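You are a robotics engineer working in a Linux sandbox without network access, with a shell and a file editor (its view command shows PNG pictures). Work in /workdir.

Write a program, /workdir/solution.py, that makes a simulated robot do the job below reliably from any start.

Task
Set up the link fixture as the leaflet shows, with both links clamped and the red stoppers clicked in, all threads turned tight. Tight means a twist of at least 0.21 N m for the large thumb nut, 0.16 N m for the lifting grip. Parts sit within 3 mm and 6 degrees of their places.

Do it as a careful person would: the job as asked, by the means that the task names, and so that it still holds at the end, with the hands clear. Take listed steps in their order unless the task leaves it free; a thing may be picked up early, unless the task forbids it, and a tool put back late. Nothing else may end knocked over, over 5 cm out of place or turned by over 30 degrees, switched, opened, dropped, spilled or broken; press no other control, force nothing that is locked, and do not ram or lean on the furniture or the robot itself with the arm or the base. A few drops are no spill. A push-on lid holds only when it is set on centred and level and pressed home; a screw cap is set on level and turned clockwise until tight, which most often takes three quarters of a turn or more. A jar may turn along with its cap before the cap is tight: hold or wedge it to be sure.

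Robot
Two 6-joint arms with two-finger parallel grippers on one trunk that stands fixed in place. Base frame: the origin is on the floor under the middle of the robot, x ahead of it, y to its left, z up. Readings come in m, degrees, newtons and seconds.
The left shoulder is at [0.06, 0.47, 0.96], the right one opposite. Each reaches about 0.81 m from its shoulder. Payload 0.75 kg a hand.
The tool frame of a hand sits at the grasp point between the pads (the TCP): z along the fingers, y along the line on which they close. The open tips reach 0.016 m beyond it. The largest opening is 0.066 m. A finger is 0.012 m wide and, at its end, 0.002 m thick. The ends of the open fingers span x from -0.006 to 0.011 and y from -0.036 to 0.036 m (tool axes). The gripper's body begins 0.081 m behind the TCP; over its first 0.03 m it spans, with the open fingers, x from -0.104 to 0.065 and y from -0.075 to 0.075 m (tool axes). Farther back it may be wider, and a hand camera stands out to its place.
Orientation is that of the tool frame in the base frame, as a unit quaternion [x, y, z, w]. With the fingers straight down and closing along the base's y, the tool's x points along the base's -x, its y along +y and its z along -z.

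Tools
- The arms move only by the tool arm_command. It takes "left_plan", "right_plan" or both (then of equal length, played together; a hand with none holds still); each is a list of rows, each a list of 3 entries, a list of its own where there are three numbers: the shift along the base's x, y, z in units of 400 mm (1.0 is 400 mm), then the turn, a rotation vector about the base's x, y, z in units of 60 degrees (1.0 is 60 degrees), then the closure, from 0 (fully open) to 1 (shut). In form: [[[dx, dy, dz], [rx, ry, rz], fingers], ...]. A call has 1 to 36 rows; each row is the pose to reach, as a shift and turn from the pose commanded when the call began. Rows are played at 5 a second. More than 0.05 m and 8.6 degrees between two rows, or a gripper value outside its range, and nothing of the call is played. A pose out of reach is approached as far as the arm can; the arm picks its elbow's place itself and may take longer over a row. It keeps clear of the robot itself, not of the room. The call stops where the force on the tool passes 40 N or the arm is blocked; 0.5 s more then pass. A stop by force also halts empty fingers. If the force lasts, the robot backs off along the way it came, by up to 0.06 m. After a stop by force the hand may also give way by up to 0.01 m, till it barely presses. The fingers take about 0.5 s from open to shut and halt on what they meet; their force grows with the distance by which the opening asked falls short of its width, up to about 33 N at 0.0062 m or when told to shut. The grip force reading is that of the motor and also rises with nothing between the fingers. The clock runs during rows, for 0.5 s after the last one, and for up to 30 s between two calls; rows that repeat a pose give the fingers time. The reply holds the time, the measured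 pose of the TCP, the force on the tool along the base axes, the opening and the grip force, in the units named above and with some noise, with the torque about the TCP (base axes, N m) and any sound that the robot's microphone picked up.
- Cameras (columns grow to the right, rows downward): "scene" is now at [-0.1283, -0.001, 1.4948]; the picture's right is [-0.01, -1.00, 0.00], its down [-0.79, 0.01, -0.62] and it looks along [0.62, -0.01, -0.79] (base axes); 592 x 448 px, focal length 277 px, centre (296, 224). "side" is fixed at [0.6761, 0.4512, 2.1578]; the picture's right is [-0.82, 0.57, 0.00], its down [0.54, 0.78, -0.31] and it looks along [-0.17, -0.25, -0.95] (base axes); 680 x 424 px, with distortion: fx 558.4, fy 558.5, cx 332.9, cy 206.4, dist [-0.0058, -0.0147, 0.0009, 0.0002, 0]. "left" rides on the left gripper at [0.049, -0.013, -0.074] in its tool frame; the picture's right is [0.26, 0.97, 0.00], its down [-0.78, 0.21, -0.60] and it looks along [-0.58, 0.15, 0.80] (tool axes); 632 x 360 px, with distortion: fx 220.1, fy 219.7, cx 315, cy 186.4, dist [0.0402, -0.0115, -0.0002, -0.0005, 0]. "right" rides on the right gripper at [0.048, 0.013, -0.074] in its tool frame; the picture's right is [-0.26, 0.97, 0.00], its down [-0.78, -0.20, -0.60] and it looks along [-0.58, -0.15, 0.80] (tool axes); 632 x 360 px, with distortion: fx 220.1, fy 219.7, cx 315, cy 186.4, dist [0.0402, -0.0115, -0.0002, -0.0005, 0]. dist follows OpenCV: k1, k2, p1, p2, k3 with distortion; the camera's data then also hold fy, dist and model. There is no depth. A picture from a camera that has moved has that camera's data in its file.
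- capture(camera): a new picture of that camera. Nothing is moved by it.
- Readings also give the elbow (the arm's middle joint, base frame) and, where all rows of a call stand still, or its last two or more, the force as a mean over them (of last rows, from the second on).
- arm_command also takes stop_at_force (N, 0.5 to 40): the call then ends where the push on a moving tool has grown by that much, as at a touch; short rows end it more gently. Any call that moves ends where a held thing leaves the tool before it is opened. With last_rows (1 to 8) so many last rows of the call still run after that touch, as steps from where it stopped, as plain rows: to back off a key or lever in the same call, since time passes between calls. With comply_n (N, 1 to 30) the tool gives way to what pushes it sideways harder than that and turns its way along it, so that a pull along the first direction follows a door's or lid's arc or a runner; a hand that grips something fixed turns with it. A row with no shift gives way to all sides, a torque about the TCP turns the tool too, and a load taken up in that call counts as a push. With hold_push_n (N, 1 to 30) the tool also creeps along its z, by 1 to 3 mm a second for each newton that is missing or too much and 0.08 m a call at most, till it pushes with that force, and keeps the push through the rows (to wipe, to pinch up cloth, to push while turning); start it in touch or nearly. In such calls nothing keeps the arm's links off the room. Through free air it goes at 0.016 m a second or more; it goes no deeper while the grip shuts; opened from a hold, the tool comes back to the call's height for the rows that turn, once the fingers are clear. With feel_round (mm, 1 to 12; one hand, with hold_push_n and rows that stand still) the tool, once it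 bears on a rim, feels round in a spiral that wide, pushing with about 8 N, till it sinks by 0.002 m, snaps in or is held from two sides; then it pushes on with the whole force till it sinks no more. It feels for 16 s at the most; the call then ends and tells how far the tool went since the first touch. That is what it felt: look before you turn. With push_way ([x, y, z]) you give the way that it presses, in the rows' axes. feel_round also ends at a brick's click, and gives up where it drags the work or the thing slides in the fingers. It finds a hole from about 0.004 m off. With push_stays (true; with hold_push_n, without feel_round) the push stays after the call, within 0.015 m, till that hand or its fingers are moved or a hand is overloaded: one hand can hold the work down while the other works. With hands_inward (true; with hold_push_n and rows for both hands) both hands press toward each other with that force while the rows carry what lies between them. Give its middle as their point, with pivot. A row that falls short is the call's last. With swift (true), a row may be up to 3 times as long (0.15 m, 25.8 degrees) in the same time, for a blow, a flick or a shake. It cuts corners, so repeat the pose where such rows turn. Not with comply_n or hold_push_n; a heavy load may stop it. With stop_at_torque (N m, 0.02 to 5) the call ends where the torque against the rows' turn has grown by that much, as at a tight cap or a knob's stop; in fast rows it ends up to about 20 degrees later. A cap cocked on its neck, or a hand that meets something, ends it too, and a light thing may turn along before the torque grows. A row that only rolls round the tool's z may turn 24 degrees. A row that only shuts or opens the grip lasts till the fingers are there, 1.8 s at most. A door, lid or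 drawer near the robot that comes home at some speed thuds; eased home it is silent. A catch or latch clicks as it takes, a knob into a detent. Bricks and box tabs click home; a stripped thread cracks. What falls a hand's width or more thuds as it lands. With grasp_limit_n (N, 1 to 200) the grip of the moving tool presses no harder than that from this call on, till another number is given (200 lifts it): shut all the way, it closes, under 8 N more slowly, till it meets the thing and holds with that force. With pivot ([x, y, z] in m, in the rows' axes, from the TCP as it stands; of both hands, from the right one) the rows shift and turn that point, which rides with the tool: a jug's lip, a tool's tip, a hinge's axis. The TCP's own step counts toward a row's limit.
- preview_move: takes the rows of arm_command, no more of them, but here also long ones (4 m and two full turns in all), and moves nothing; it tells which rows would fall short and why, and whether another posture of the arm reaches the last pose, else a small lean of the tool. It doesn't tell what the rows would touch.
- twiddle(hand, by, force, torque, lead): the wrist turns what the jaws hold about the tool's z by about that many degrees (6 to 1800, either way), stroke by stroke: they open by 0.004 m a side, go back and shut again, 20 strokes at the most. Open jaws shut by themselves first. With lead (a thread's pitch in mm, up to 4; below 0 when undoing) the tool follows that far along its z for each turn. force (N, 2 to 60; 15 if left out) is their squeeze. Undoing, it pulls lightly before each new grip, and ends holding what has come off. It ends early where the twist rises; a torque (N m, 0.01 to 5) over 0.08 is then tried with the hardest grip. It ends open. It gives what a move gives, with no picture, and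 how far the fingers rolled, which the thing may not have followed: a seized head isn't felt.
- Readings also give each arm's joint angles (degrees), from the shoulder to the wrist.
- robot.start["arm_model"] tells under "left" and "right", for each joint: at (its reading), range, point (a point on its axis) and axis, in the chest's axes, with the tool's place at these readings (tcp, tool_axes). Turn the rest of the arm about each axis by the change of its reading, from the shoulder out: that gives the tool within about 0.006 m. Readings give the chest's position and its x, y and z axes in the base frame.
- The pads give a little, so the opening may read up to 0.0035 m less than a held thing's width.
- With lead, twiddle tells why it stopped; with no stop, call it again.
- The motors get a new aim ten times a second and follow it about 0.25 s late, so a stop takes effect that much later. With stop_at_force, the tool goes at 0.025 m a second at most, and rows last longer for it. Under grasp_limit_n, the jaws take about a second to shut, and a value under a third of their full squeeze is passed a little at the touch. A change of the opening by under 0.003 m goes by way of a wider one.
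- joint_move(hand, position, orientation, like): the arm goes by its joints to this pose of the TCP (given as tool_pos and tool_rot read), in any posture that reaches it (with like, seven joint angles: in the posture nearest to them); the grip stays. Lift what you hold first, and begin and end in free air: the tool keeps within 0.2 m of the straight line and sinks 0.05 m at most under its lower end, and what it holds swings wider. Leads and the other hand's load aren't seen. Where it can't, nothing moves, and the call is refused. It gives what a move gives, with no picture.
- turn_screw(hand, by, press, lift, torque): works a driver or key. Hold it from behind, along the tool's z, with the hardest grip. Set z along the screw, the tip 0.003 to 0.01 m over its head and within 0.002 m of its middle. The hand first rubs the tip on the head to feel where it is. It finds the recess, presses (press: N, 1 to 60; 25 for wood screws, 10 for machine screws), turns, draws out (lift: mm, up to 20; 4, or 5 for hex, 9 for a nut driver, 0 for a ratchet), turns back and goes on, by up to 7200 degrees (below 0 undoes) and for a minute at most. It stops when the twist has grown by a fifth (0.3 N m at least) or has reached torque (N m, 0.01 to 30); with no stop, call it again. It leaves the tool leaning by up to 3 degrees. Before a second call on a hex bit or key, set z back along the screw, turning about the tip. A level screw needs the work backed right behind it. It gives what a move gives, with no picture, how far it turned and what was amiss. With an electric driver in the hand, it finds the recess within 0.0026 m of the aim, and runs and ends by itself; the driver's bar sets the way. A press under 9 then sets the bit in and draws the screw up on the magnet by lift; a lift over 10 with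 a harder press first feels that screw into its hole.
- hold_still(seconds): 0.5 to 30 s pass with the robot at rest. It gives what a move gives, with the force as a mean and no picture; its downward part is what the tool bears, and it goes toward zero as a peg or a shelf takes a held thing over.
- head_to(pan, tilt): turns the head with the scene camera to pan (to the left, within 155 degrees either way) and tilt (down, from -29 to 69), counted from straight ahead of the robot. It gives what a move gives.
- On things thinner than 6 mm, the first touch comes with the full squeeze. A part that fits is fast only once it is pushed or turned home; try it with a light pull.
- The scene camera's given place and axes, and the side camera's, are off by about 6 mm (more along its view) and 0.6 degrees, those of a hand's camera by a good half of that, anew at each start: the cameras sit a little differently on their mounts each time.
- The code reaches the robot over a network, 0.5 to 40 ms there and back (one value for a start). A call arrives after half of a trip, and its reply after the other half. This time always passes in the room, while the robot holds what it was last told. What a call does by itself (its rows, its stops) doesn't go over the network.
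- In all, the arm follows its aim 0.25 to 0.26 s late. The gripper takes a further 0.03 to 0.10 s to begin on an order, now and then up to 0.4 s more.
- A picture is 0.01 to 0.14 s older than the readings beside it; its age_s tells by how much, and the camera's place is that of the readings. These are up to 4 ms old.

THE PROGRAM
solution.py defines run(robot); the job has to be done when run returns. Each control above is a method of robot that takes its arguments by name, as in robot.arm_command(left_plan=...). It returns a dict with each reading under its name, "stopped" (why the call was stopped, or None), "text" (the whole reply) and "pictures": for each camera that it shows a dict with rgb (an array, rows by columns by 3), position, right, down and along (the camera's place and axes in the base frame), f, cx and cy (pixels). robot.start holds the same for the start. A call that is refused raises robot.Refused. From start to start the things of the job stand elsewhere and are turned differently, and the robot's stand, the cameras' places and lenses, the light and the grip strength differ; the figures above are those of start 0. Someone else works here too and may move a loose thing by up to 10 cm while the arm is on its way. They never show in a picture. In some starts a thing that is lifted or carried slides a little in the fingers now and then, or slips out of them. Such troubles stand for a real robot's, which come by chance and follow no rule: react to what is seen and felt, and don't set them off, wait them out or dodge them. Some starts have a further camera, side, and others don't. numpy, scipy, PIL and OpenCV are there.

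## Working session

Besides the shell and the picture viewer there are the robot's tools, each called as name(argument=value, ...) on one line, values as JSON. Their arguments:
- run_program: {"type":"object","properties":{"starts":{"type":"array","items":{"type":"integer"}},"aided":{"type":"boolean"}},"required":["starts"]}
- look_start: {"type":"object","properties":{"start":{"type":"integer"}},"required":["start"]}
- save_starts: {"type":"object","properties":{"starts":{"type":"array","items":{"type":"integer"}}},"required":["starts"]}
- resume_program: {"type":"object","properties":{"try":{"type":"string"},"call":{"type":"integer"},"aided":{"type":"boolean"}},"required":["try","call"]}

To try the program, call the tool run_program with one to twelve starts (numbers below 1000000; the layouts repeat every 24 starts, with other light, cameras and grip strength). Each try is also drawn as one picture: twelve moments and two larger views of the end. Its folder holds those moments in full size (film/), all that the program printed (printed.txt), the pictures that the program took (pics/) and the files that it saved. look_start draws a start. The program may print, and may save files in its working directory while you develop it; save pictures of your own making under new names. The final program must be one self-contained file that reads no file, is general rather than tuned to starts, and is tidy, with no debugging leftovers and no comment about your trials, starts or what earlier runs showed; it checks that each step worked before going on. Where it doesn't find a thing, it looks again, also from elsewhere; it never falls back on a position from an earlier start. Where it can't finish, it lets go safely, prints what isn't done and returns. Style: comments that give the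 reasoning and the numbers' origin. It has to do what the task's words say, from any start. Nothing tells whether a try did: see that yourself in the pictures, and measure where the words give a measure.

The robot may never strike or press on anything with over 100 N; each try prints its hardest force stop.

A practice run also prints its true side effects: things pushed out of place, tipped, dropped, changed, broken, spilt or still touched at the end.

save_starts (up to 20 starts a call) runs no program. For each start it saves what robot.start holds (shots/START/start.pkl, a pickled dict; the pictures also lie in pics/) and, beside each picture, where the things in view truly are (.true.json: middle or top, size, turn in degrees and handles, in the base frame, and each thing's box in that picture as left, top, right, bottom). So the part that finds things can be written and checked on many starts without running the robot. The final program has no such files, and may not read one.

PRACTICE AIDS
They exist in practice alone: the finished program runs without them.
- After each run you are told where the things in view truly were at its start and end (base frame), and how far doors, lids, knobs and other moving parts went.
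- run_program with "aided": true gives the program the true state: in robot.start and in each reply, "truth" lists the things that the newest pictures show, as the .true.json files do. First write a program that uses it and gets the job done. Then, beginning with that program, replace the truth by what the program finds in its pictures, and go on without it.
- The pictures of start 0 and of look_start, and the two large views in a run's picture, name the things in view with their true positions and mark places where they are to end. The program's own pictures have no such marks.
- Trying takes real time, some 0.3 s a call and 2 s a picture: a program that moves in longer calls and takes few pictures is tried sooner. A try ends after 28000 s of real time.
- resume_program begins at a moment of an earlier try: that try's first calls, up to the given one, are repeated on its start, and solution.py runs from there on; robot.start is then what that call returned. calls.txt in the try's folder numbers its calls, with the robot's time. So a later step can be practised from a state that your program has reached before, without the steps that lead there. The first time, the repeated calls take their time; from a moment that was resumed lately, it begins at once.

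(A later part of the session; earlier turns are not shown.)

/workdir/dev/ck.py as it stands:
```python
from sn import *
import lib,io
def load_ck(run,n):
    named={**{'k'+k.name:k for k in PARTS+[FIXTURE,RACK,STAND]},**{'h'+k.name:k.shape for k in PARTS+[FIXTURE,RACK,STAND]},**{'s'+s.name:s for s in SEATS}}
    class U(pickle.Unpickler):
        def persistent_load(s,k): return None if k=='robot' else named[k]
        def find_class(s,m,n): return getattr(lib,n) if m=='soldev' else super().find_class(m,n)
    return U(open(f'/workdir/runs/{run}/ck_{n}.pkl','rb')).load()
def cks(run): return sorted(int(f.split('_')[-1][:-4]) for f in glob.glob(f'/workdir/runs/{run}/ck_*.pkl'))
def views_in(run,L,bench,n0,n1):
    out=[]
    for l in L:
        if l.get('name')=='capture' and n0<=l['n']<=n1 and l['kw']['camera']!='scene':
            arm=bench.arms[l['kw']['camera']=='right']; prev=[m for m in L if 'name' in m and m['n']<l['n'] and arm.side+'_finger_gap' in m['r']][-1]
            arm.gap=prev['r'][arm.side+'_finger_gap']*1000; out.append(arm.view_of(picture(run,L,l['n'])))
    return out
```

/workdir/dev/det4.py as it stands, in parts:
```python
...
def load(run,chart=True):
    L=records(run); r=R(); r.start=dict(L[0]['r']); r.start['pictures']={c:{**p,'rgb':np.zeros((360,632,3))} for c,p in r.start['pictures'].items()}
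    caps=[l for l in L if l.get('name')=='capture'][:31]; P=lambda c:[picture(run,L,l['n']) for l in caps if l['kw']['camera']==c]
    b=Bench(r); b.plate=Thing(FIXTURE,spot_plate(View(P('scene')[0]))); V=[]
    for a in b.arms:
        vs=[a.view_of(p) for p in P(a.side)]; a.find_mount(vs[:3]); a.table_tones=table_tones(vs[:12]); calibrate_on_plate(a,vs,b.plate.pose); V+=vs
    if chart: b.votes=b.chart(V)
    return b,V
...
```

```bash
cd /workdir; cat src/k_hold.py src/l_mount.py
```

```text
# ----------------------------------------------------------------------------
# Picking a part up, holding it and putting it down.
# ----------------------------------------------------------------------------

def lookout(arm, tool):
    """A pose aloft from which the camera sees the place of this grasp."""
    rise = (arm.aloft(tool) - tool)[2, 3]
    return arm.aloft(shift(*-0.8 * rise * tool[:2, 2]) @ tool)


def opening(width, tool, obstacles):
    """The widest useful opening that keeps the fingers off their neighbours."""
    gaps = [min(width + extra, WIDEST) for extra in OPEN_BY]
    return next((gap for gap in gaps if clearance(raised(tool, 2), gap, obstacles) > 4), gaps[-1])


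def straddle(bench, thing, grasp):
    """Bring the open fingers round a part, with a look from afar and one from 10 mm."""
    arm = grasp.arm
    views = bench.look_from(arm, [lookout(arm, thing.pose @ grasp.tool)])
    bench.confirm(thing, views)
    tool = thing.pose @ grasp.tool
    gap = opening(grasp.width, tool, bench.others(thing)) if grasp.width else 0
    arm.travel(*arm.way_down(tool, 10), gap=gap)
    for tolerance in (2.5, 3, 5):  # the fingertips may bear on what the part lies on
        bench.confirm(thing, [*views, arm.look()])
        tool = thing.pose @ grasp.tool
        arm.descend(shift(*(tool - arm.aim)[:3, 3]) @ arm.aim)
        if np.abs((arm.pose - tool)[:3, 3]).max() < tolerance:
            return
        say("NOTE again", (arm.pose - tool)[:3, 3])  #DBG
        arm.come_again(tool, 10)
    raise Trouble(f"the fingers didn't get round the {thing.kind.name}")


def pick_up(bench, thing, pick, goal):
    grasp, arm = pick.grasp, pick.grasp.arm
    thing.pose = pick.pose
    straddle(bench, thing, grasp)
    arm.set_gap(0)
    say("closed", arm.gap, grasp.width, step_of(inverse(arm.pose) @ thing.pose @ grasp.tool)[:3])  #DBG
    if not -5 < arm.gap - grasp.width < 2:
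        raise Trouble(f"the fingers didn't close on the {thing.kind.name}")
    bench.hold = Hold(bench, thing, grasp, goal)
    arm.move(raised(arm.pose, HOVER))
    return bench.hold


def tow(bench, thing, grasp, goal):
    """Slide a far part over the table, with the corner of the shut fingertips in its hole."""
    arm, hole = grasp.arm, apply(grasp.tool, FINGER_TIP[0])
    straddle(bench, thing, grasp)
    arm.descend(raised(arm.aim, -6), free=False)
    say("NOTE tow in", apply(arm.pose, FINGER_TIP[0]) - apply(thing.pose, hole), arm.force)  #DBG
    move = (apply(goal, hole) - apply(thing.pose, hole))[:2]
    arm.follow(line(arm.pose, shift(*move) @ arm.pose, 6), push=4)
    say("NOTE towed", move, apply(arm.pose, FINGER_TIP[0]) - apply(goal, hole), arm.force, goal[:2, 3], bearing(thing.pose[:3, 0]), bearing(goal[:3, 0]))  #DBG
    arm.move(raised(arm.pose, HOVER))
    thing.pose = goal
    bench.inspect(thing.middle[:2], [thing])


def tip_over(bench, thing, grasp):
    """Push a part that stands on its edge flat, with one fingertip just under its top."""
    arm, tool = grasp.arm, thing.pose @ grasp.tool
    tool = raised(tool, thing.top - 5 - apply(tool, FINGER_TIP)[:, 2].min())
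    # With 12 mm on either side, it falls clear of the other finger after 10 to 15 mm more.
    arm.travel(*arm.way_down(tool, 8), gap=grasp.width + 24)
    arm.descend(tool)
    arm.follow(line(tool, shift(*2 * UP - 33 * thing.pose[:3, 2]) @ tool, 4))
    say("NOTE tipped", (arm.pose - arm.aim)[:3, 3])  #DBG
    arm.move(raised(arm.pose, HOVER))
    bench.inspect(thing.middle[:2], [thing])


class Hold:
    """A part in a hand, on its way to the pose goal; inside is its pose in the tool frame."""

    def __init__(self, bench, thing, grasp, goal):
        self.bench, self.thing, self.arm, self.goal = bench, thing, grasp.arm, goal
        self.width, self.slid = grasp.width, False
        # The pads centre and square the part; only offsets along them survive the squeeze.
        pad = shift(*thing.kind.pad)
        offset = step_of(inverse(self.arm.pose @ pad) @ thing.pose @ grasp.tool @ pad)
        self.inside = pad @ motion(offset * (1, 0, 1, 0, 1, 0)) @ inverse(grasp.tool @ pad)
        view = self.arm.look()
        self.adopt(view, self.fit(view, self.inside, (1.5, 0.3, 0.3, 0.7, 0.7, 0.7)))
        self.grasped = self.inside

    @property
    def pose(self):
        return self.arm.pose @ self.inside

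    def tool_for(self, pose):
        return pose @ inverse(self.inside)

    def height_over(self, pose):
        return (self.pose - pose)[2, 3]

    def lower(self, pose, height, **options):
        """Go on down toward a pose. The hand isn't turned: that would reverse some joints."""
        tool = shift(*(pose - self.pose + self.arm.pose - self.arm.aim)[:3, 3]) @ self.arm.aim
        self.arm.descend(self.arm.over(tool, height), **options)

    def fit(self, view, inside, sigma, slide=np.zeros(6)):
        """Fit the held part; sigma and slide count along the pads, across them and upward."""
        pad = apply(view.tool, self.thing.kind.pad)
        frame = shift(*pad) @ turn(z=bearing(view.tool[:3, 1]) - 90)
        guess = frame @ motion(slide) @ inverse(frame) @ view.tool @ inside
        fit = Fit(self.thing.shape, [view], guess, frame, sigma, self.bench.blockers(self.thing))
        fit.merit = fit.match - 0.01 * np.linalg.norm((fit.step + slide) * (1.5, 3, 0.3, 1, 1, 1))
        return fit

    def adopt(self, view, fit):
        snap("held", view, [(self.thing, fit.pose)], fit.match, step_of(inverse(view.tool @ shift(*PAD)) @ fit.pose @ inverse(self.inside) @ shift(*PAD)), self.arm.gap)  #DBG
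        self.thing.pose = fit.pose
        self.inside = inverse(view.tool) @ fit.pose
        self.arm.load = apply(self.inside, self.thing.shape.corners)

    def check(self, view):
        """See that the part is still held, and whether it has slid or tipped in the fingers."""
        if self.arm.gap < 2:
            raise Trouble(f"the {self.thing.kind.name} slipped out of the fingers")
        firm = self.fit(view, self.grasped, (0.8, 0.3, 0.3, 0.7, 1, 0.7))
        slid = max((self.fit(view, self.grasped, (1.2, 0.4, 2, 2, 4, 2), (0, 0, rise, 0, tip, 0))
                    for rise, tip in product(range(-15, 4, 3), (-9, 0, 9))),
                   key=lambda fit: fit.merit)
        if slid.merit > firm.merit + 0.1:
            say("SLID", firm.match, slid.match)  #DBG
            self.adopt(view, slid)
            self.grasped, self.slid = self.inside, True
        else:
            self.adopt(view, firm)

    def check_resting(self, view, pose):
        """One picture can't tell nearer from higher; resting at the height of pose settles it."""
        slide = (0, 0, -np.clip(self.height_over(pose), -3, 8), 0, 0, 0)
        fit = self.fit(view, self.inside, (2.5, 0.5, 0.3, 2, 3, 1), slide)
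        if fit.match > self.fit(view, self.inside, (0.8, 0.3, 0.3, 0.7, 1, 0.7)).match - 0.05:
            say("NOTE resting", slide[2])  #DBG
            self.adopt(view, fit)
            self.grasped = self.inside

    def release(self):
        """Let go and lift the hand off."""
        arm = self.arm
        arm.relax()
        self.thing.pose = self.pose
        arm.load, self.bench.hold = np.zeros((0, 3)), None
        arm.set_gap(opening(self.width, arm.pose, self.bench.others(self.thing)))
        arm.move(raised(arm.pose, HOVER))

    def touch_down(self, pose):
        arm = self.arm
        arm.travel(*arm.way_down(self.tool_for(pose), 20))
        self.check(arm.look())
        if self.slid:
            arm.come_again(self.tool_for(pose), 14)
        self.lower(pose, 6)
        self.lower(pose, -4.5 if self.slid else -2)

    def set_down(self, pose):
        self.touch_down(pose)
        self.release()
        self.thing.pose = pose

    def lay_flat(self, pose):
        """Stand a strap on its end, and swing it down on its underside; it pivots in the pads."""
        self.touch_down(pose)
        tool, others = self.arm.pose, self.bench.others(self.thing)
        foot, pad = (*pose[:2, 3], TABLE), apply(tool, PAD)
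        axis = np.cross(pose[:3, 2], UP)
        arc = [shift(*apply(about(foot, turn(*angle * axis)), pad) - pad) @ tool
               for angle in range(5, 80, 5)]
        # From 25 degrees on it would go the rest of the way by itself.
        free = takewhile(lambda tool: clearance(tool, WIDEST, others) > 5, arc[5:])
        self.arm.follow([*arc[:5], *free], push=4)
        say("NOTE laid", (self.arm.pose - self.arm.aim)[:3, 3], self.arm.force, self.arm.gap)  #DBG
        self.release()
        self.bench.inspect(self.thing.middle[:2], [self.thing])

    def set_down_here(self):
        """The last resort: lower the part till the arm no longer follows, and let go."""
        arm = self.arm
        arm.move(arm.pose)
        while (arm.pose - arm.aim)[2, 3] < 6 and arm.aim[2, 3] > TABLE:
            arm.descend(raised(arm.aim, -5), free=False)
        self.release()

    def put_aside(self):
        """Set the part down on the free spot where that is easiest."""
        rest = Thing(self.thing.kind, self.goal).rest
        poses = np.concatenate([shift(*spot, TABLE) @ hinge(2, range(0, 360, 15)) @ rest
                                for spot in self.bench.free_spots(self.thing)])
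        costs = strain(self.arm, self.tool_for(poses), self.thing.kind)
        for k in np.flatnonzero(np.isfinite(costs)):
            costs[k] += min(50, crowding(clearance(
                raised(self.tool_for(poses[k]), 6), self.width + OPEN_BY[-1],
                self.bench.others(self.thing))))
        self.set_down(poses[costs.argmin()])


# ----------------------------------------------------------------------------
# Fitting a held part to its seat, clicking it in, and turning it tight.
# ----------------------------------------------------------------------------

PITCH = 1.25  # of the M8 studs, in mm a turn
TIGHT = {NUT: 0.21, GRIP: 0.16}  # N m, from the task
JOINT_DRAG = 0.1  # N m; the twist that the joints' friction shows in a free stroke
STROKE_STEP = 8  # degrees a row, just under the robot's limit
# Where a part is tried, in mm along and across the pads. Chamfers catch it within 1.5 mm, and
# along the pads, which is along the camera's sight, its place is least certain.
PROBES = [(0, 0), (0, 0), (1.5, 0), (-1.5, 0), (0, 0), (3, 0), (-3, 0), (0, 1.2), (0, -1.2),
          (4.5, 0), (-4.5, 0)]


def insert(hold, seat, place):
    """Lower the part into its hole or onto its pegs; a miss is lifted and aimed anew."""
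    bench, arm = hold.bench, hold.arm
    mouth = raised(place, seat.entry)
    # 18 mm leave room for a part that has slid down in the fingers on the way.
    arm.travel(*arm.way_down(hold.tool_for(bench.plate.pose @ mouth), 18))
    for attempt, probe in enumerate(PROBES):
        view = arm.look()
        hold.check(view)
        plate = bench.plate_in(view)
        astray = apply(turn(z=bearing(view.tool[:3, 1]) - 90), (*probe, 0))
        # Bearing down drags the hand outward, so the aim is short.
        aim = arm.drawn_in(shift(*astray) @ plate @ mouth, 0.8)
        if attempt % 2 or np.linalg.norm(rotation_vector(inverse(aim) @ hold.pose)) < 3.5:
            hold.lower(aim, 6)
            hold.lower(aim, -6.5, stride=3)
            say("probe", hold.height_over(aim))  #DBG
            if -3.5 < hold.height_over(aim) < -0.6:  # caught on a chamfer
                arm.wiggle()
                say("wiggled", hold.height_over(aim))  #DBG
            if hold.height_over(aim) < -seat.bite and sink(hold, seat, plate @ place):
                return
            if hold.height_over(aim) > (-0.6 if hold.slid else 1.5):
                hold.check_resting(arm.look(), aim)
        arm.come_again(hold.tool_for(aim), 14)
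    raise Trouble(f"the {seat.name} wouldn't go in")


def sink(hold, seat, home):
    """Lower a part that has entered; tells whether it is deep enough to be let go."""
    arm = hold.arm
    if seat.entry - seat.let_go > 5:
        height = (arm.aim @ hold.inside - home)[2, 3]
        arm.descend(raised(arm.aim, seat.let_go - 3 - height), free=False)
        say("lowered", hold.height_over(home))  #DBG
        if hold.height_over(home) > seat.let_go + 2:
            arm.wiggle()
            say("wiggled", hold.height_over(home))  #DBG
    # A shank that binds slides home once it is free, whereas pulling it out would drag the plate.
    # The strap meets the post's peg 9 mm over its seat.
    return hold.height_over(home) < (5 if seat.kind is STRAP else seat.entry - seat.bite)


def mount(hold, seat):
    bench, thing = hold.bench, hold.thing
    place = raised(inverse(bench.plate.pose) @ hold.goal, -seat.let_go)
    insert(hold, seat, place)
    hold.release()
    thing.pose, thing.seat = bench.plate.pose @ place, seat
    check_seated(bench, hold.arm, thing)


def check_seated(bench, arm, thing):
    """See that a part is in its seat; tells where that is, and how high the part is over it."""
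    view = arm.look()
    plate = bench.plate_in(view)
    home = plate @ thing.seat.pose
    guesses = [raised(home, height) for height in np.arange(0, thing.seat.entry + 2, 2.5)]
    if thing.kind in (PIN, POST):  # their pegs would fit the hole too
        guesses += [guess @ about(thing.shape.middle, turn(x=180)) for guess in guesses[1:3]]
    fit = max((Fit(thing.shape, [view], guess, home, (0.4, 0.4, 2, 1, 1, 1), bench.blockers(thing))
               for guess in guesses), key=lambda fit: fit.match + 0.05 * upright(fit.pose))
    snap("seated", view, [(thing, fit.pose)], fit.match, step_of(inverse(home) @ fit.pose))  #DBG
    thing.pose = bench.plate.pose @ inverse(plate) @ fit.pose
    if fit.match < 0.3 or not thing.seat.holds(thing, bench.plate.pose):
        raise Trouble(f"the {thing.seat.name} isn't seated")
    return home, (fit.pose - home)[2, 3]


def sweep(grasp, place, obstacles):
    """The tool's poses, a row apart, along the longest clockwise turn with this grasp."""
    yaws = bearing(place - grasp.arm.base[:3, 3]) + STROKE_STEP * np.arange(9, -10, -1)
    tools = shift(*place) @ hinge(2, yaws) @ grasp.tool
    free = [np.isfinite(cost) and clearance(tool, grasp.width + OPEN_BY[0], obstacles) > 3
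            for tool, cost in zip(tools, strain(grasp.arm, tools))]
    return tools[largest_patch([free])[0]]


def best_sweep(bench, thing):
    """The grasp that can turn a seated part farthest, and its poses from the seat's place."""
    place = (bench.plate.pose @ thing.seat.pose)[:3, 3]
    grasps = [Grasp(arm, thing.kind, raised(thing.kind.grips[0], 6 * (thing.kind is STOPPER)), lean)
              for arm in bench.arms for lean in range(10, 51, 5)]
    grasp, way = max(((grasp, sweep(grasp, place, bench.others(thing))) for grasp in grasps),
                     key=lambda pair: len(pair[1]) * (1 - pair[0].lean / 100))
    if len(way) < 2:
        raise Trouble(f"no hand gets at the {thing.seat.name}")
    return grasp, shift(*-place) @ way


def snap_heard(bench):
    return any("snap" in arm.heard for arm in bench.arms)


def click_in(bench, arm, thing):
    """Press on the stopper's cap with the shut fingertips till it snaps home."""
    for push in (6, 12, 18):
        check_seated(bench, arm, thing)
        cap = np.r_[thing.middle[:2], thing.top]
        tool = shift(*cap - apply(arm.pose, FINGER_TIP[0])) @ arm.pose
        arm.follow(arm.way_down(tool, 7), gap=0)
        arm.descend(raised(tool, -1.5))
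        arm.follow([arm.pose], push=push, sinking=True)
        say("pressed", (arm.pose - tool)[:3, 3], arm.force)  #DBG
        arm.move(raised(tool, HOVER))
        arm.set_gap(WIDEST / 2)
        if snap_heard(bench):
            return
    raise Trouble(f"the {thing.seat.name} didn't click in")


def spin(arm, way, torque):
    """Turn what the fingers hold along this way; tells whether it met this torque."""
    try:
        # The stop counts from the twist that closing the fingers has left in the wrist.
        arm.follow(way, push=2, stop_at_torque=torque + np.clip(-arm.twist, 0, 0.1))
    except Trouble as trouble:
        if "torque" not in str(trouble):
            raise
        return True
    say("stroke", apply(arm.pose, PAD) - apply(way[0], PAD), arm.force, arm.twist, arm.gap)  #DBG
    return arm.twist > torque + JOINT_DRAG


def tighten(arm, way, torque):
    """Turn on row by row till the twist is well over this torque; tells whether it got over it.

    A stop by torque won't do for this: it acts late, and then turns the part back again.
    Weak pads ratchet over the knurls, so it is the highest twist that counts.
    """
    peak = 0.0
    for pose in way:
        arm.follow([pose])
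        say("snug", apply(arm.pose, PAD) - apply(way[0], PAD), arm.force, arm.twist)  #DBG
        peak = max(peak, arm.twist)
        if peak > torque + 2 * JOINT_DRAG:
            break
    return peak > torque + JOINT_DRAG


def screw_down(bench, thing, grasp, way):
    """Turn a threaded part stroke by stroke, swinging the leaning hand round its stud.

    It is done once it has held against more than the torque asked and is seen to be home.
    """
    arm, gap, torque = grasp.arm, grasp.width + OPEN_BY[0], TIGHT[thing.kind]
    feed = PITCH * STROKE_STEP * (len(way) - 1) / 360
    stiff = tight = False
    # The longer thread takes six turns; the rest is for slip between the pads and the part.
    for count in range(round(11 * PITCH / feed)):
        if count % 4 == 0 or stiff:
            home, height = check_seated(bench, arm, thing)
        if tight and height < 1.5:
            return
        poses = shift(*home[:3, 3]) @ raised(way, max(height, 0))
        if count == 0 or stiff:
            arm.travel(*arm.way_down(poses[0], 8), gap=gap)
        arm.descend(poses[0])
        arm.set_gap(0)
        if abs(arm.gap - grasp.width) > 4:
            raise Trouble(f"the fingers didn't close on the {thing.seat.name}")
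        # A hand that has closed low stays low, or it would lift the part off its first thread.
        stroke = raised(poses[1:], min((arm.pose - poses[0])[2, 3], 0))
        if stiff:
            stiff = tight = tighten(arm, stroke, torque)
        else:
            stiff = spin(arm, stroke, torque)
        height -= feed
        if stiff:
            arm.set_gap(gap)
            arm.move(raised(arm.pose, HOVER))
            arm.sync()
        else:
            arm.follow([raised(poses[-1], 14), *raised(poses[::3][::-1], 16),
                        arm.over(poses[0], 16), arm.over(poses[0], 8)], gap=gap, swift=True)
    raise Trouble(f"the {thing.seat.name} didn't get tight")


def fasten(bench, thing):
    """Click a seated part in or turn it tight, if it needs that."""
    if thing.kind in TIGHT or (thing.kind is STOPPER and not snap_heard(bench)):
        grasp, way = best_sweep(bench, thing)
        arm = grasp.arm
        say("sweep", arm.side, grasp.lean, len(way))  #DBG
        bench.engage(arm)
        arm.travel(raised(shift(*thing.pose[:3, 3]) @ way[len(way) // 2], HOVER), gap=WIDEST)
        if thing.kind is STOPPER:
            click_in(bench, arm, thing)
        else:
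            screw_down(bench, thing, grasp, way)
```

```bash
cd /workdir; cat src/m_job.py src/c_hand.py; cat dev/exp15.py; cat dev/harness.py
```

```text
# ----------------------------------------------------------------------------
# The job.
# ----------------------------------------------------------------------------

def free_hand(bench):
    """After a trouble: put down what is still held, open the fingers and lift the hand."""
    for attempt in range(5):
        arm, hold = bench.working, bench.hold
        try:
            if hold and arm.gap > 2 and attempt < 3:
                # Where the way was blocked, the load may be too much for the arm this far out.
                arm.move(arm.drawn_in(raised(arm.pose, 10), 40 * attempt))
                hold.put_aside()
            elif hold and arm.gap > 2:
                hold.set_down_here()
            arm.load, bench.hold = np.zeros((0, 3)), None
            gap = min(arm.gap + OPEN_BY[1], WIDEST) if arm.closure == 1 else None
            arm.travel(arm.aloft(raised(arm.pose, 10)), gap=gap)
            return arm.sync()
        except Trouble:
            say("NOTE free_hand again")  #DBG
            continue
    raise Trouble(f"the {arm.side} hand didn't come free")


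def handle(bench, thing, pick, put, seat):
    """One grasp: into the seat if one is given, else to a place on the way."""
    if not pick.grasp.width:
        return tow(bench, thing, pick.grasp, put.pose)
    hold = pick_up(bench, thing, pick, put.pose)
    if seat:
        return mount(hold, seat)
    if thing.kind is STRAP and abs(put.pose[2, 0]) > 0.9:
        return hold.lay_flat(put.pose)
    hold.set_down(put.pose)
    bench.confirm(thing, [hold.arm.look()])
    if thing.upset:
        tip_over(bench, thing, put.grasp)


def recover(bench, thing):
    """Free the hand, and find out where the part is now."""
    arm, places = bench.working, [thing.middle[:2]]
    if bench.hold and arm.gap < 2:
        # It fell somewhere on its way; the hand has gone on by up to 120 mm since.
        way = arm.pose[:2, 3] - places[0]
        places.insert(0, arm.pose[:2, 3] - unit(way) * min(np.linalg.norm(way), 70))
    arm.shunned.append(arm.pose)
    free_hand(bench)
    if bench.plate_lost:
        bench.move_plate(bench.find_plate())
    known = bench.others(thing)
    bench.inspect(places[0], [thing])
    if thing.kind in bench.missing and np.linalg.norm(places[-1] - places[0]) > 50:
        bench.inspect(places[-1])
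    if thing.kind in bench.missing:
        bench.search()
    for part in bench.loose:  # from aside it is hard to tell how a part lies
        if part not in known and np.linalg.norm(part.middle[:2] - places[0]) > 60:
            bench.inspect(part.middle[:2], [part])


def fill(bench, seat):
    """Get a part into this seat, one grasp at a time; each is planned from what is then known."""
    reason = "the part didn't get there"
    for arm in bench.arms:
        arm.heard, arm.shunned = "", []
    for _ in range(12):
        if seat.kind in bench.missing and not any(part.kind is seat.kind for part in bench.loose):
            bench.search()
        checkpoint(bench)  #DBG
        thing = bench.part_in(seat)
        if not thing:
            thing, pick, put, last = bench.next_grasp(seat)
        try:
            if not thing.seat:
                handle(bench, thing, pick, put, last and seat)
            if thing.seat:
                return fasten(bench, thing)
        except Trouble as trouble:
            say("TROUBLE", str(trouble)[:75])  #DBG
            reason = str(trouble)
            recover(bench, thing)
    raise Trouble(reason)


def run(robot):
    bench, to_do = Bench(robot), list(SEATS)
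    try:
        bench.survey()
        while to_do:
            fill(bench, to_do[0])
            to_do.pop(0)
        print("The fixture is set up.")
    except (Trouble, robot.Refused) as trouble:
        print(f"Stopped, because {trouble}. Not done:", *(seat.name for seat in to_do), sep="\n  ")
    try:
        if bench.working:
            free_hand(bench)
            bench.engage(None)
    except (Trouble, robot.Refused) as trouble:
        print(f"A hand isn't clear of the table: {trouble}")
# ----------------------------------------------------------------------------
# The gripper, in its tool frame. The finger's corners were triangulated from
# the hand cameras at several openings; y counts from the finger's inner tip.
# ----------------------------------------------------------------------------

FINGER_TIP = [(8.8, 0.1, 16.3), (-1.3, 0.1, 14.85), (8.8, 0.43, 16.3), (-1.3, 0.43, 14.85)]
FINGER_WAIST = [(-20.3, 5.4, -38.7), (19.3, 5.7, -38.7), (19.3, 26.4, -38.7), (-14, 26.4, -38.7)]
FINGER_KNEE = [(x, y, z) for y in (6.3, 29) for x, z in
               ((20, -41), (24, -44.5), (27, -48), (28, -52), (26.5, -57), (12, -81), (-32, -81))]
WIDEST = 66.0
PAD = (3.5, 0.0, 11.0)  # the middle of the pad's last centimetre


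def crate(*spans):
    """Points on the faces of a box, too close together for a stud to pass between them."""
    ticks = [np.linspace(low, high, int((high - low) / 7) + 2) for low, high in spans]
    grid = np.stack(np.meshgrid(*ticks), -1).reshape(-1, 3)
    return grid[np.any(grid[..., None] == spans, axis=(1, 2))]


# The body as one hand's camera shows the other: rail, camera (two boxes), bracket, wrist.
BODY = np.vstack([crate((-22, 22), (-77, 77), (-103, -76)),
                  crate((18, 58), (-27, 27), (-95, -72)), crate((58, 66), (-27, 27), (-95, -82)),
                  crate((-115, -22), (-24, 24), (-142, -96)),
                  crate((-42, 42), (-42, 42), (-200, -135))])


def both_fingers(pieces, gap):
    return [(np.array(piece) + (0, gap / 2, 0)) * (1, side, 1)
            for piece in pieces for side in (1, -1)]


def finger_outline(gap):
    """The fingers' straight outer edges, by which a hand's camera is located."""
    shape = Shape(both_fingers([FINGER_TIP + FINGER_WAIST], gap))
    x, _, z = shape.points.T
    shape.lengths[(z < -38) | ((z < -23) & (x > 6))] = 0  # these run into or behind the knee
    shape.sharp[:] = False
    return shape


def finger_bulk(gap):
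    pieces = [FINGER_TIP + FINGER_WAIST, FINGER_WAIST + FINGER_KNEE]
    return Shape(both_fingers(pieces, gap), spacing=100)


ONE_FINGER = Shape([FINGER_TIP + FINGER_WAIST, FINGER_WAIST + FINGER_KNEE], spacing=3).points


def hand_points(gap):
    return np.vstack([*both_fingers([ONE_FINGER], gap), BODY])


# recovery drill: parts are let go on purpose in mid-carry
_play=Arm.play; _B=[None]; _R=np.random.default_rng(); _DROPS={}; _LAST=[None]
_CHANCE={STRAP:0.6,PIN:0.4,POST:0.5}
def play(self,commands,gap=None,swift=False,**options):
    b=_B[0]; h=b and b.hold
    if h and h is not _LAST[0] and sys._getframe(2).f_code.co_name=='travel' and len(commands)>10:
        _LAST[0]=h; k=h.thing.kind
        if not (k is STRAP and abs(h.goal[2,2])<0.5) and _R.random()<_CHANCE.get(k,0) and _DROPS.get(k,0)<(4 if k is STRAP else 2):
            _DROPS[k]=_DROPS.get(k,0)+1; n=int(_R.integers(4,len(commands)-3)); commands=commands[:min(n+2,28)]
            real=self.robot
            class Open:
                def arm_command(s,**kw):
                    for row in kw[self.side+'_plan'][-3:]: row[2]=max(0,1-(h.width+3)/WIDEST)
                    return real.arm_command(**kw)
                def joint_move(s,**kw): return real.joint_move(**kw)
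            self.robot=Open()
            try: _play(self,commands,gap,swift,**options)
            finally: self.robot=real
            _play(self,[self.command]*3); say('DROP',k.name,self.pose[:3,3],self.gap)
            raise Trouble('drill: the held thing left the tool')
    return _play(self,commands,gap,swift,**options)
Arm.play=play
def run(robot):
    t0=time.time(); bench=_B[0]=begin(robot)
    try:
        for seat in SEATS:
            if seat.kind is NUT: break
            if seat is SEATS[12]:
                t=[t for t in bench.loose if t.kind is STRAP][0]; t.pose=t.pose@about(t.shape.middle,turn(x=180)); say('DROP relabel',t.middle,0.0)
            if seat.kind not in (BALL_PIN,BLOCK) and not any(t.seat is seat for t in bench.things):
                try: fill(bench,seat)
                except Trouble as e:
                    say('GAVEUP',e)
                    if bench.hold or seat.kind in (LINK,STRAP,WASHER): break
    except Exception: say('CRASH',traceback.format_exc()[-600:])
    checkpoint(bench); say('end wall',time.time()-t0)
# ---- development harness
import os, pickle, io, time, base64, traceback
_N=[0]; _T=[0.0]; _OUT={}
def _f(name,mode):
    if name not in _OUT: _OUT[name]=open(name,mode)
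    return _OUT[name]
def _fmt(a):
    if isinstance(a,(float,np.floating)): return '%.2f'%a
    if isinstance(a,np.ndarray) or (isinstance(a,(list,tuple)) and a and isinstance(a[0],float)): return '['+' '.join('%.1f'%v if abs(v)>=0.95 else ('%.2f'%v).replace('0.','.') for v in np.ravel(a))+']'
    return str(a)
def say(*a):
    f=_f('say.txt','w'); f.write('%d %.0fs '%(_N[0],_T[0])+' '.join(map(_fmt,a))+'\n'); f.flush()
def _rec(d):
    f=_f('log.pkl','wb'); pickle.dump(d,f); f.flush()
def snap(tag,view,items,*a):
    say(tag,*a)
    _rec(dict(snap=tag,n=_N[0],side=view.arm.side,pose=view.pose,tool=view.tool,gap=view.arm.gap,items=[(t.kind.name,p) for t,p in items]))
def _named():
    return {**{'k'+k.name:k for k in PARTS+[FIXTURE,RACK,STAND]},**{'h'+k.name:k.shape for k in PARTS+[FIXTURE,RACK,STAND]},**{'s'+s.name:s for s in SEATS}}
def checkpoint(bench):
    ids={id(v):k for k,v in _named().items()}; ids[id(bench.robot)]='robot'
    with open('ck_%d.pkl'%_N[0],'wb') as f:
        p=pickle.Pickler(f); p.persistent_id=lambda o:ids.get(id(o)); p.dump(bench)
def restore(data,robot):
    u=pickle.Unpickler(io.BytesIO(data))
    class U(pickle.Unpickler):
        def persistent_load(s,k): return robot if k=='robot' else _named()[k]
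        def find_class(s,m,n): return globals()[n] if m=='soldev' else super().find_class(m,n)
    return U(io.BytesIO(data)).load()
import sys,types
_m=sys.modules['soldev']=types.ModuleType('soldev')
for _c in (Bench,Arm,Thing,Kind,Shape,Hold,Grasp): _c.__module__='soldev'; setattr(_m,_c.__name__,_c)
class Spy:
    def __init__(s,robot): s._r=robot; s.start=robot.start; s.Refused=robot.Refused; _rec(dict(n=0,name='start',r=s._lean(robot.start)))
    def _lean(s,r): return {**r,'pictures':{c:{k:v for k,v in p.items() if k!='rgb'} for c,p in (r.get('pictures') or {}).items()}}
    def __getattr__(s,name):
        def call(**kw):
            try: r=getattr(s._r,name)(**kw)
            except s.Refused as e: say('REFUSED',name,e); raise
            _N[0]+=1; _T[0]=r.get('time_s',_T[0]); _rec(dict(n=_N[0],name=name,kw=kw,r=s._lean(r)))
            extra=[l for l in r['text'].split('\n') if l and not l.startswith(('left','right','time_s','chest','head'))]
            if name!='capture' and (extra or r.get('stopped')): say('TEXT',r.get('stopped'),extra)
            return r
        return call
def begin(robot):
    robot=Spy(robot); say(os.getcwd())
    if RESUME:
        _N[0]=RESUME[0]; return restore(base64.b64decode(RESUME[1]),robot)
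    bench=Bench(robot); bench.hold=None; bench.survey()
    say('survey',len(bench.loose),[len(a.sightings) for a in bench.arms],bench.plate.pose[:3,3]); checkpoint(bench)
    return bench
```

```bash
cd /workdir; grep -h "meet the robot" runs/*/say.txt | cut -c1-330 | head -8; grep -l "meet the robot" runs/*/say.txt; cat dev/dr.py; cat dev/pl2.py
```

```text
import sys,re
for run in sys.argv[1:]:
    print('##',run); out=''
    for l in open(f'/workdir/runs/{run}/say.txt'):
        w=l.rstrip().split(' ',2)
        if len(w)<3: continue
        n,t=w[0],w[2]; t=re.sub(r'(\d{2,})\.\d+',r'\1',t).replace('datum ball pin','ball').replace('setting ','').replace('red ','').replace('thumb ','').replace('lifting ','').replace('locating ','')
        if t.startswith('DROP'): out+=f'\n{n} D'+t[4:].rsplit(' ',2)[0]+']'
        elif t.startswith('found'): out+=' F'+t[5:].rsplit('[',1)[0].rsplit(' ',2)[0]
        elif t.startswith('inspect'): out+=' i'
        elif t.startswith('gone'): out+=' gone:'+t.split()[1]
        elif t.startswith('TROUBLE') and 'drill' not in t: out+=f'\n  {n} T '+t[8:][-42:]
        elif t.startswith(('GAVEUP','CRASH')): out+=f'\n  {n} '+t[:50]
        elif t.startswith('NOTE') and t.split()[1] in('tipped','laid','stand','towed','aside','plate'): out+=' '+t.split()[1]
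    print(out.strip('\n'))
from ck import *
import time,lib
np.set_printoptions(precision=1,suppress=True); lib.say=lambda *a: print('  ',*a)
for a in sys.argv[1:]:
    run,n,k=a.split(':'); b=load_ck(run,int(n) if n else cks(run)[-1]); t=time.time(); print(a)
    for arm in b.arms: arm.shunned=[]
    seat=[s for s in SEATS if k in s.kind.name and not b.part_in(s)][0]
    try: r=b.next_grasp(seat); print('   put',r[2].pose[:3,3],r[2].pose[2,:3],r[3],'%.0fs'%(time.time()-t))
    except Trouble as e: print('  ',e,'%.0fs'%(time.time()-t))
```

```bash
cd /workdir; cat > dev/body.py <<'EOF'
import sys,pickle,glob,re,numpy as np
from scipy.spatial.transform import Rotation as R
def recs(f):
    with open(f,'rb') as h:
        while True:
            try: yield pickle.load(h)
            except Exception: return
np.set_printoptions(precision=2,suppress=True,linewidth=200)
for run in sys.argv[1:]:
    prev=None
    for d in recs(f'/workdir/runs/{run}/log.pkl'):
        if 'r' not in d: continue
        r=d['r']
        if d['name']=='arm_command' and 'meet the robot' in r['text']:
            side='left' if 'left_plan' in d['kw'] else 'right'
            rows=d['kw'][side+'_plan']
            p0=np.array(prev[side+'_tool_pos'])*1000; R0=R.from_quat(prev[side+'_tool_rot'])
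            t=[l for l in r['text'].split('\n') if 'meet the robot' in l]
            print(run,d['n'],side,len(rows),t[0][:200])
            for k in [int(x) for x in re.findall(r'[Rr]ows? (\d+)',t[0])][:2]+[len(rows)]:
                row=rows[k-1]; p=p0+np.array(row[0])*400; Rk=R.from_rotvec(np.array(row[1])*60,degrees=True)*R0
                M=Rk.as_matrix(); print('   row',k,p,'z',M[:,2],'x',M[:,0],'wrist',p-199.8*M[:,2])
        if d['name']!='capture' and 'left_tool_pos' in r: prev=r
EOF
python dev/body.py $(grep -l "meet the robot" runs/*/say.txt | cut -d/ -f2) | cut -c1-250 | head -50
```

```text
(no output)
```

```bash
cd /workdir; grep -n "out of reach" runs/026_start91/say.txt | cut -c1-300 | head -5; grep -c "out of reach" runs/02*/say.txt | grep -v ":0"; timeout 100 python dev/body.py 026_start91 | cut -c1-250 | head -30
```

```text
97:178 312s TROUBLE a pose was out of reach
113:190 336s TROUBLE a pose was out of reach
128:202 360s TROUBLE a pose was out of reach
145:214 384s TROUBLE a pose was out of reach
164:226 408s TROUBLE a pose was out of reach
runs/026_start91/say.txt:37
026_start91 177 right 14 right hand out of reach, approached as far as the arm can: row 8 (row 8: the arm would meet the robot's body; short by 0.012 m and 0.0 degrees)
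   row 8 [311.02 -14.04 804.74] z [ 0.53 -0.39 -0.75] x [ 0.57 -0.5   0.66] wrist [205.34  64.29 955.13]
   row 8 [311.02 -14.04 804.74] z [ 0.53 -0.39 -0.75] x [ 0.57 -0.5   0.66] wrist [205.34  64.29 955.13]
   row 14 [309.06 -17.82 763.87] z [ 0.53 -0.39 -0.75] x [ 0.57 -0.5   0.66] wrist [203.32  60.22 914.37]
026_start91 189 right 14 right hand out of reach, approached as far as the arm can: row 8 (row 8: the arm would meet the robot's body; short by 0.013 m and 0.0 degrees)
   row 8 [313.23 -12.62 806.19] z [ 0.53 -0.39 -0.75] x [ 0.57 -0.49  0.66] wrist [207.39  66.17 956.22]
   row 8 [313.23 -12.62 806.19] z [ 0.53 -0.39 -0.75] x [ 0.57 -0.49  0.66] wrist [207.39  66.17 956.22]
   row 14 [311.27 -16.4  765.34] z [ 0.53 -0.39 -0.75] x [ 0.57 -0.49  0.66] wrist [205.37  62.09 915.49]
026_start91 201 right 14 right hand out of reach, approached as far as the arm can: row 8 (row 8: the arm would meet the robot's body; short by 0.013 m and 0.0 degrees)
   row 8 [310.76 -15.52 806.03] z [ 0.53 -0.39 -0.75] x [ 0.57 -0.49  0.66] wrist [204.43  62.84 955.94]
   row 8 [310.76 -15.52 806.03] z [ 0.53 -0.39 -0.75] x [ 0.57 -0.49  0.66] wrist [204.43  62.84 955.94]
   row 14 [308.8  -19.31 765.19] z [ 0.53 -0.39 -0.75] x [ 0.57 -0.49  0.66] wrist [202.41  58.75 915.22]
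026_start91 213 right 14 right hand out of reach, approached as far as the arm can: row 8 (row 8: the arm would meet the robot's body; short by 0.012 m and 0.0 degrees)
   row 8 [311.32 -13.5  804.82] z [ 0.53 -0.39 -0.75] x [ 0.58 -0.49  0.66] wrist [205.46  64.13 955.45]
   row 8 [311.32 -13.5  804.82] z [ 0.53 -0.39 -0.75] x [ 0.58 -0.49  0.66] wrist [205.46  64.13 955.45]
   row 14 [309.36 -17.27 763.98] z [ 0.53 -0.39 -0.75] x [ 0.58 -0.49  0.66] wrist [203.45  60.06 914.73]
026_start91 225 right 14 right hand out of reach, approached as far as the arm can: row 8 (row 8: the arm would meet the robot's body; short by 0.012 m and 0.0 degrees)
   row 8 [311.18 -13.87 806.17] z [ 0.53 -0.39 -0.75] x [ 0.57 -0.49  0.66] wrist [205.1   64.03 956.5 ]
   row 8 [311.18 -13.87 806.17] z [ 0.53 -0.39 -0.75] x [ 0.57 -0.49  0.66] wrist [205.1   64.03 956.5 ]
   row 14 [309.21 -17.65 765.31] z [ 0.53 -0.39 -0.75] x [ 0.57 -0.49  0.66] wrist [203.08  59.94 915.76]
026_start91 237 right 14 right hand out of reach, approached as far as the arm can: row 8 (row 8: the arm would meet the robot's body; short by 0.012 m and 0.0 degrees)
   row 8 [311.4  -11.95 805.4 ] z [ 0.53 -0.39 -0.75] x [ 0.57 -0.49  0.66] wrist [205.5   66.03 955.82]
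   row 8 [311.4  -11.95 805.4 ] z [ 0.53 -0.39 -0.75] x [ 0.57 -0.49  0.66] wrist [205.5   66.03 955.82]
   row 14 [309.44 -15.73 764.55] z [ 0.53 -0.39 -0.75] x [ 0.57 -0.49  0.66] wrist [203.49  61.95 915.09]
026_start91 249 right 14 right hand out of reach, approached as far as the arm can: row 8 (row 8: the arm would meet the robot's body; short by 0.011 m and 0.0 degrees)
   row 8 [311.85 -13.32 806.37] z [ 0.53 -0.39 -0.76] x [ 0.57 -0.49  0.65] wrist [206.86  64.43 957.54]
   row 8 [311.85 -13.32 806.37] z [ 0.53 -0.39 -0.76] x [ 0.57 -0.49  0.65] wrist [206.86  64.43 957.54]
   row 14 [309.9  -17.08 765.55] z [ 0.53 -0.39 -0.76] x [ 0.58 -0.49  0.65] wrist [204.86  60.37 916.83]
026_start91 261 right 14 right hand out of reach, approached as far as the arm can: row 8 (row 8: the arm would meet the robot's body; short by 0.013 m and 0.0 degrees)
   row 8 [311.85 -13.79 805.14] z [ 0.53 -0.4  -0.75] x [ 0.57 -0.49  0.66] wrist [206.46  66.   954.96]
```

```bash
cd /workdir; timeout 100 python dev/body.py 026_start91 | awk 'NR%4==1||NR%4==2' | sed 's/hand out of reach, approached as far as the arm can//; s/the arm would meet the robot.s body//' | cut -c1-150 | sed -n '21,80p' | awk 'NR%6==1||NR%6==2'
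```

```text
026_start91 297 right 14 right : row 8 (row 8: ; short by 0.013 m and 0.0 degrees)
   row 8 [312.83 -13.63 805.71] z [ 0.53 -0.4  -0.75] x [ 0.57 -0.5   0.66] wrist [207.26  65.34 955.84]
026_start91 372 left 13 left : row 6 (row 6: ; short by 0.005 m and 0.0 degrees)
   row 6 [319.33  86.02 822.85] z [ 0.64  0.05 -0.77] x [0.76 0.13 0.64] wrist [192.29  75.96 976.72]
026_start91 411 left 13 left : row 6 (row 6: ; short by 0.006 m and 0.0 degrees)
   row 6 [319.63  86.14 822.77] z [ 0.64  0.05 -0.77] x [0.76 0.13 0.64] wrist [192.64  75.73 976.67]
026_start91 450 left 13 left : row 6 (row 6: ; short by 0.007 m and 0.0 degrees)
   row 6 [319.54  85.34 822.65] z [ 0.64  0.06 -0.77] x [0.76 0.13 0.64] wrist [192.22  74.06 976.22]
026_start91 489 left 13 left : row 6 (row 6: ; short by 0.007 m and 0.0 degrees)
   row 6 [319.65  86.38 822.83] z [ 0.64  0.06 -0.77] x [0.76 0.14 0.64] wrist [192.1   74.94 976.2 ]
026_start91 528 left 13 left : row 6 (row 6: ; short by 0.008 m and 0.0 degrees)
   row 6 [318.79  87.02 822.51] z [ 0.64  0.05 -0.77] x [0.76 0.13 0.64] wrist [191.3   76.13 975.96]
026_start91 567 left 13 left : row 6 (row 6: ; short by 0.007 m and 0.0 degrees)
   row 6 [320.03  86.75 822.36] z [ 0.64  0.06 -0.77] x [0.76 0.14 0.64] wrist [192.9   75.66 976.1 ]
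026_start91 606 left 13 left : row 6 (row 6: ; short by 0.008 m and 0.0 degrees)
   row 6 [319.96  85.73 822.3 ] z [ 0.64  0.05 -0.77] x [0.76 0.13 0.64] wrist [191.88  75.36 975.29]
```

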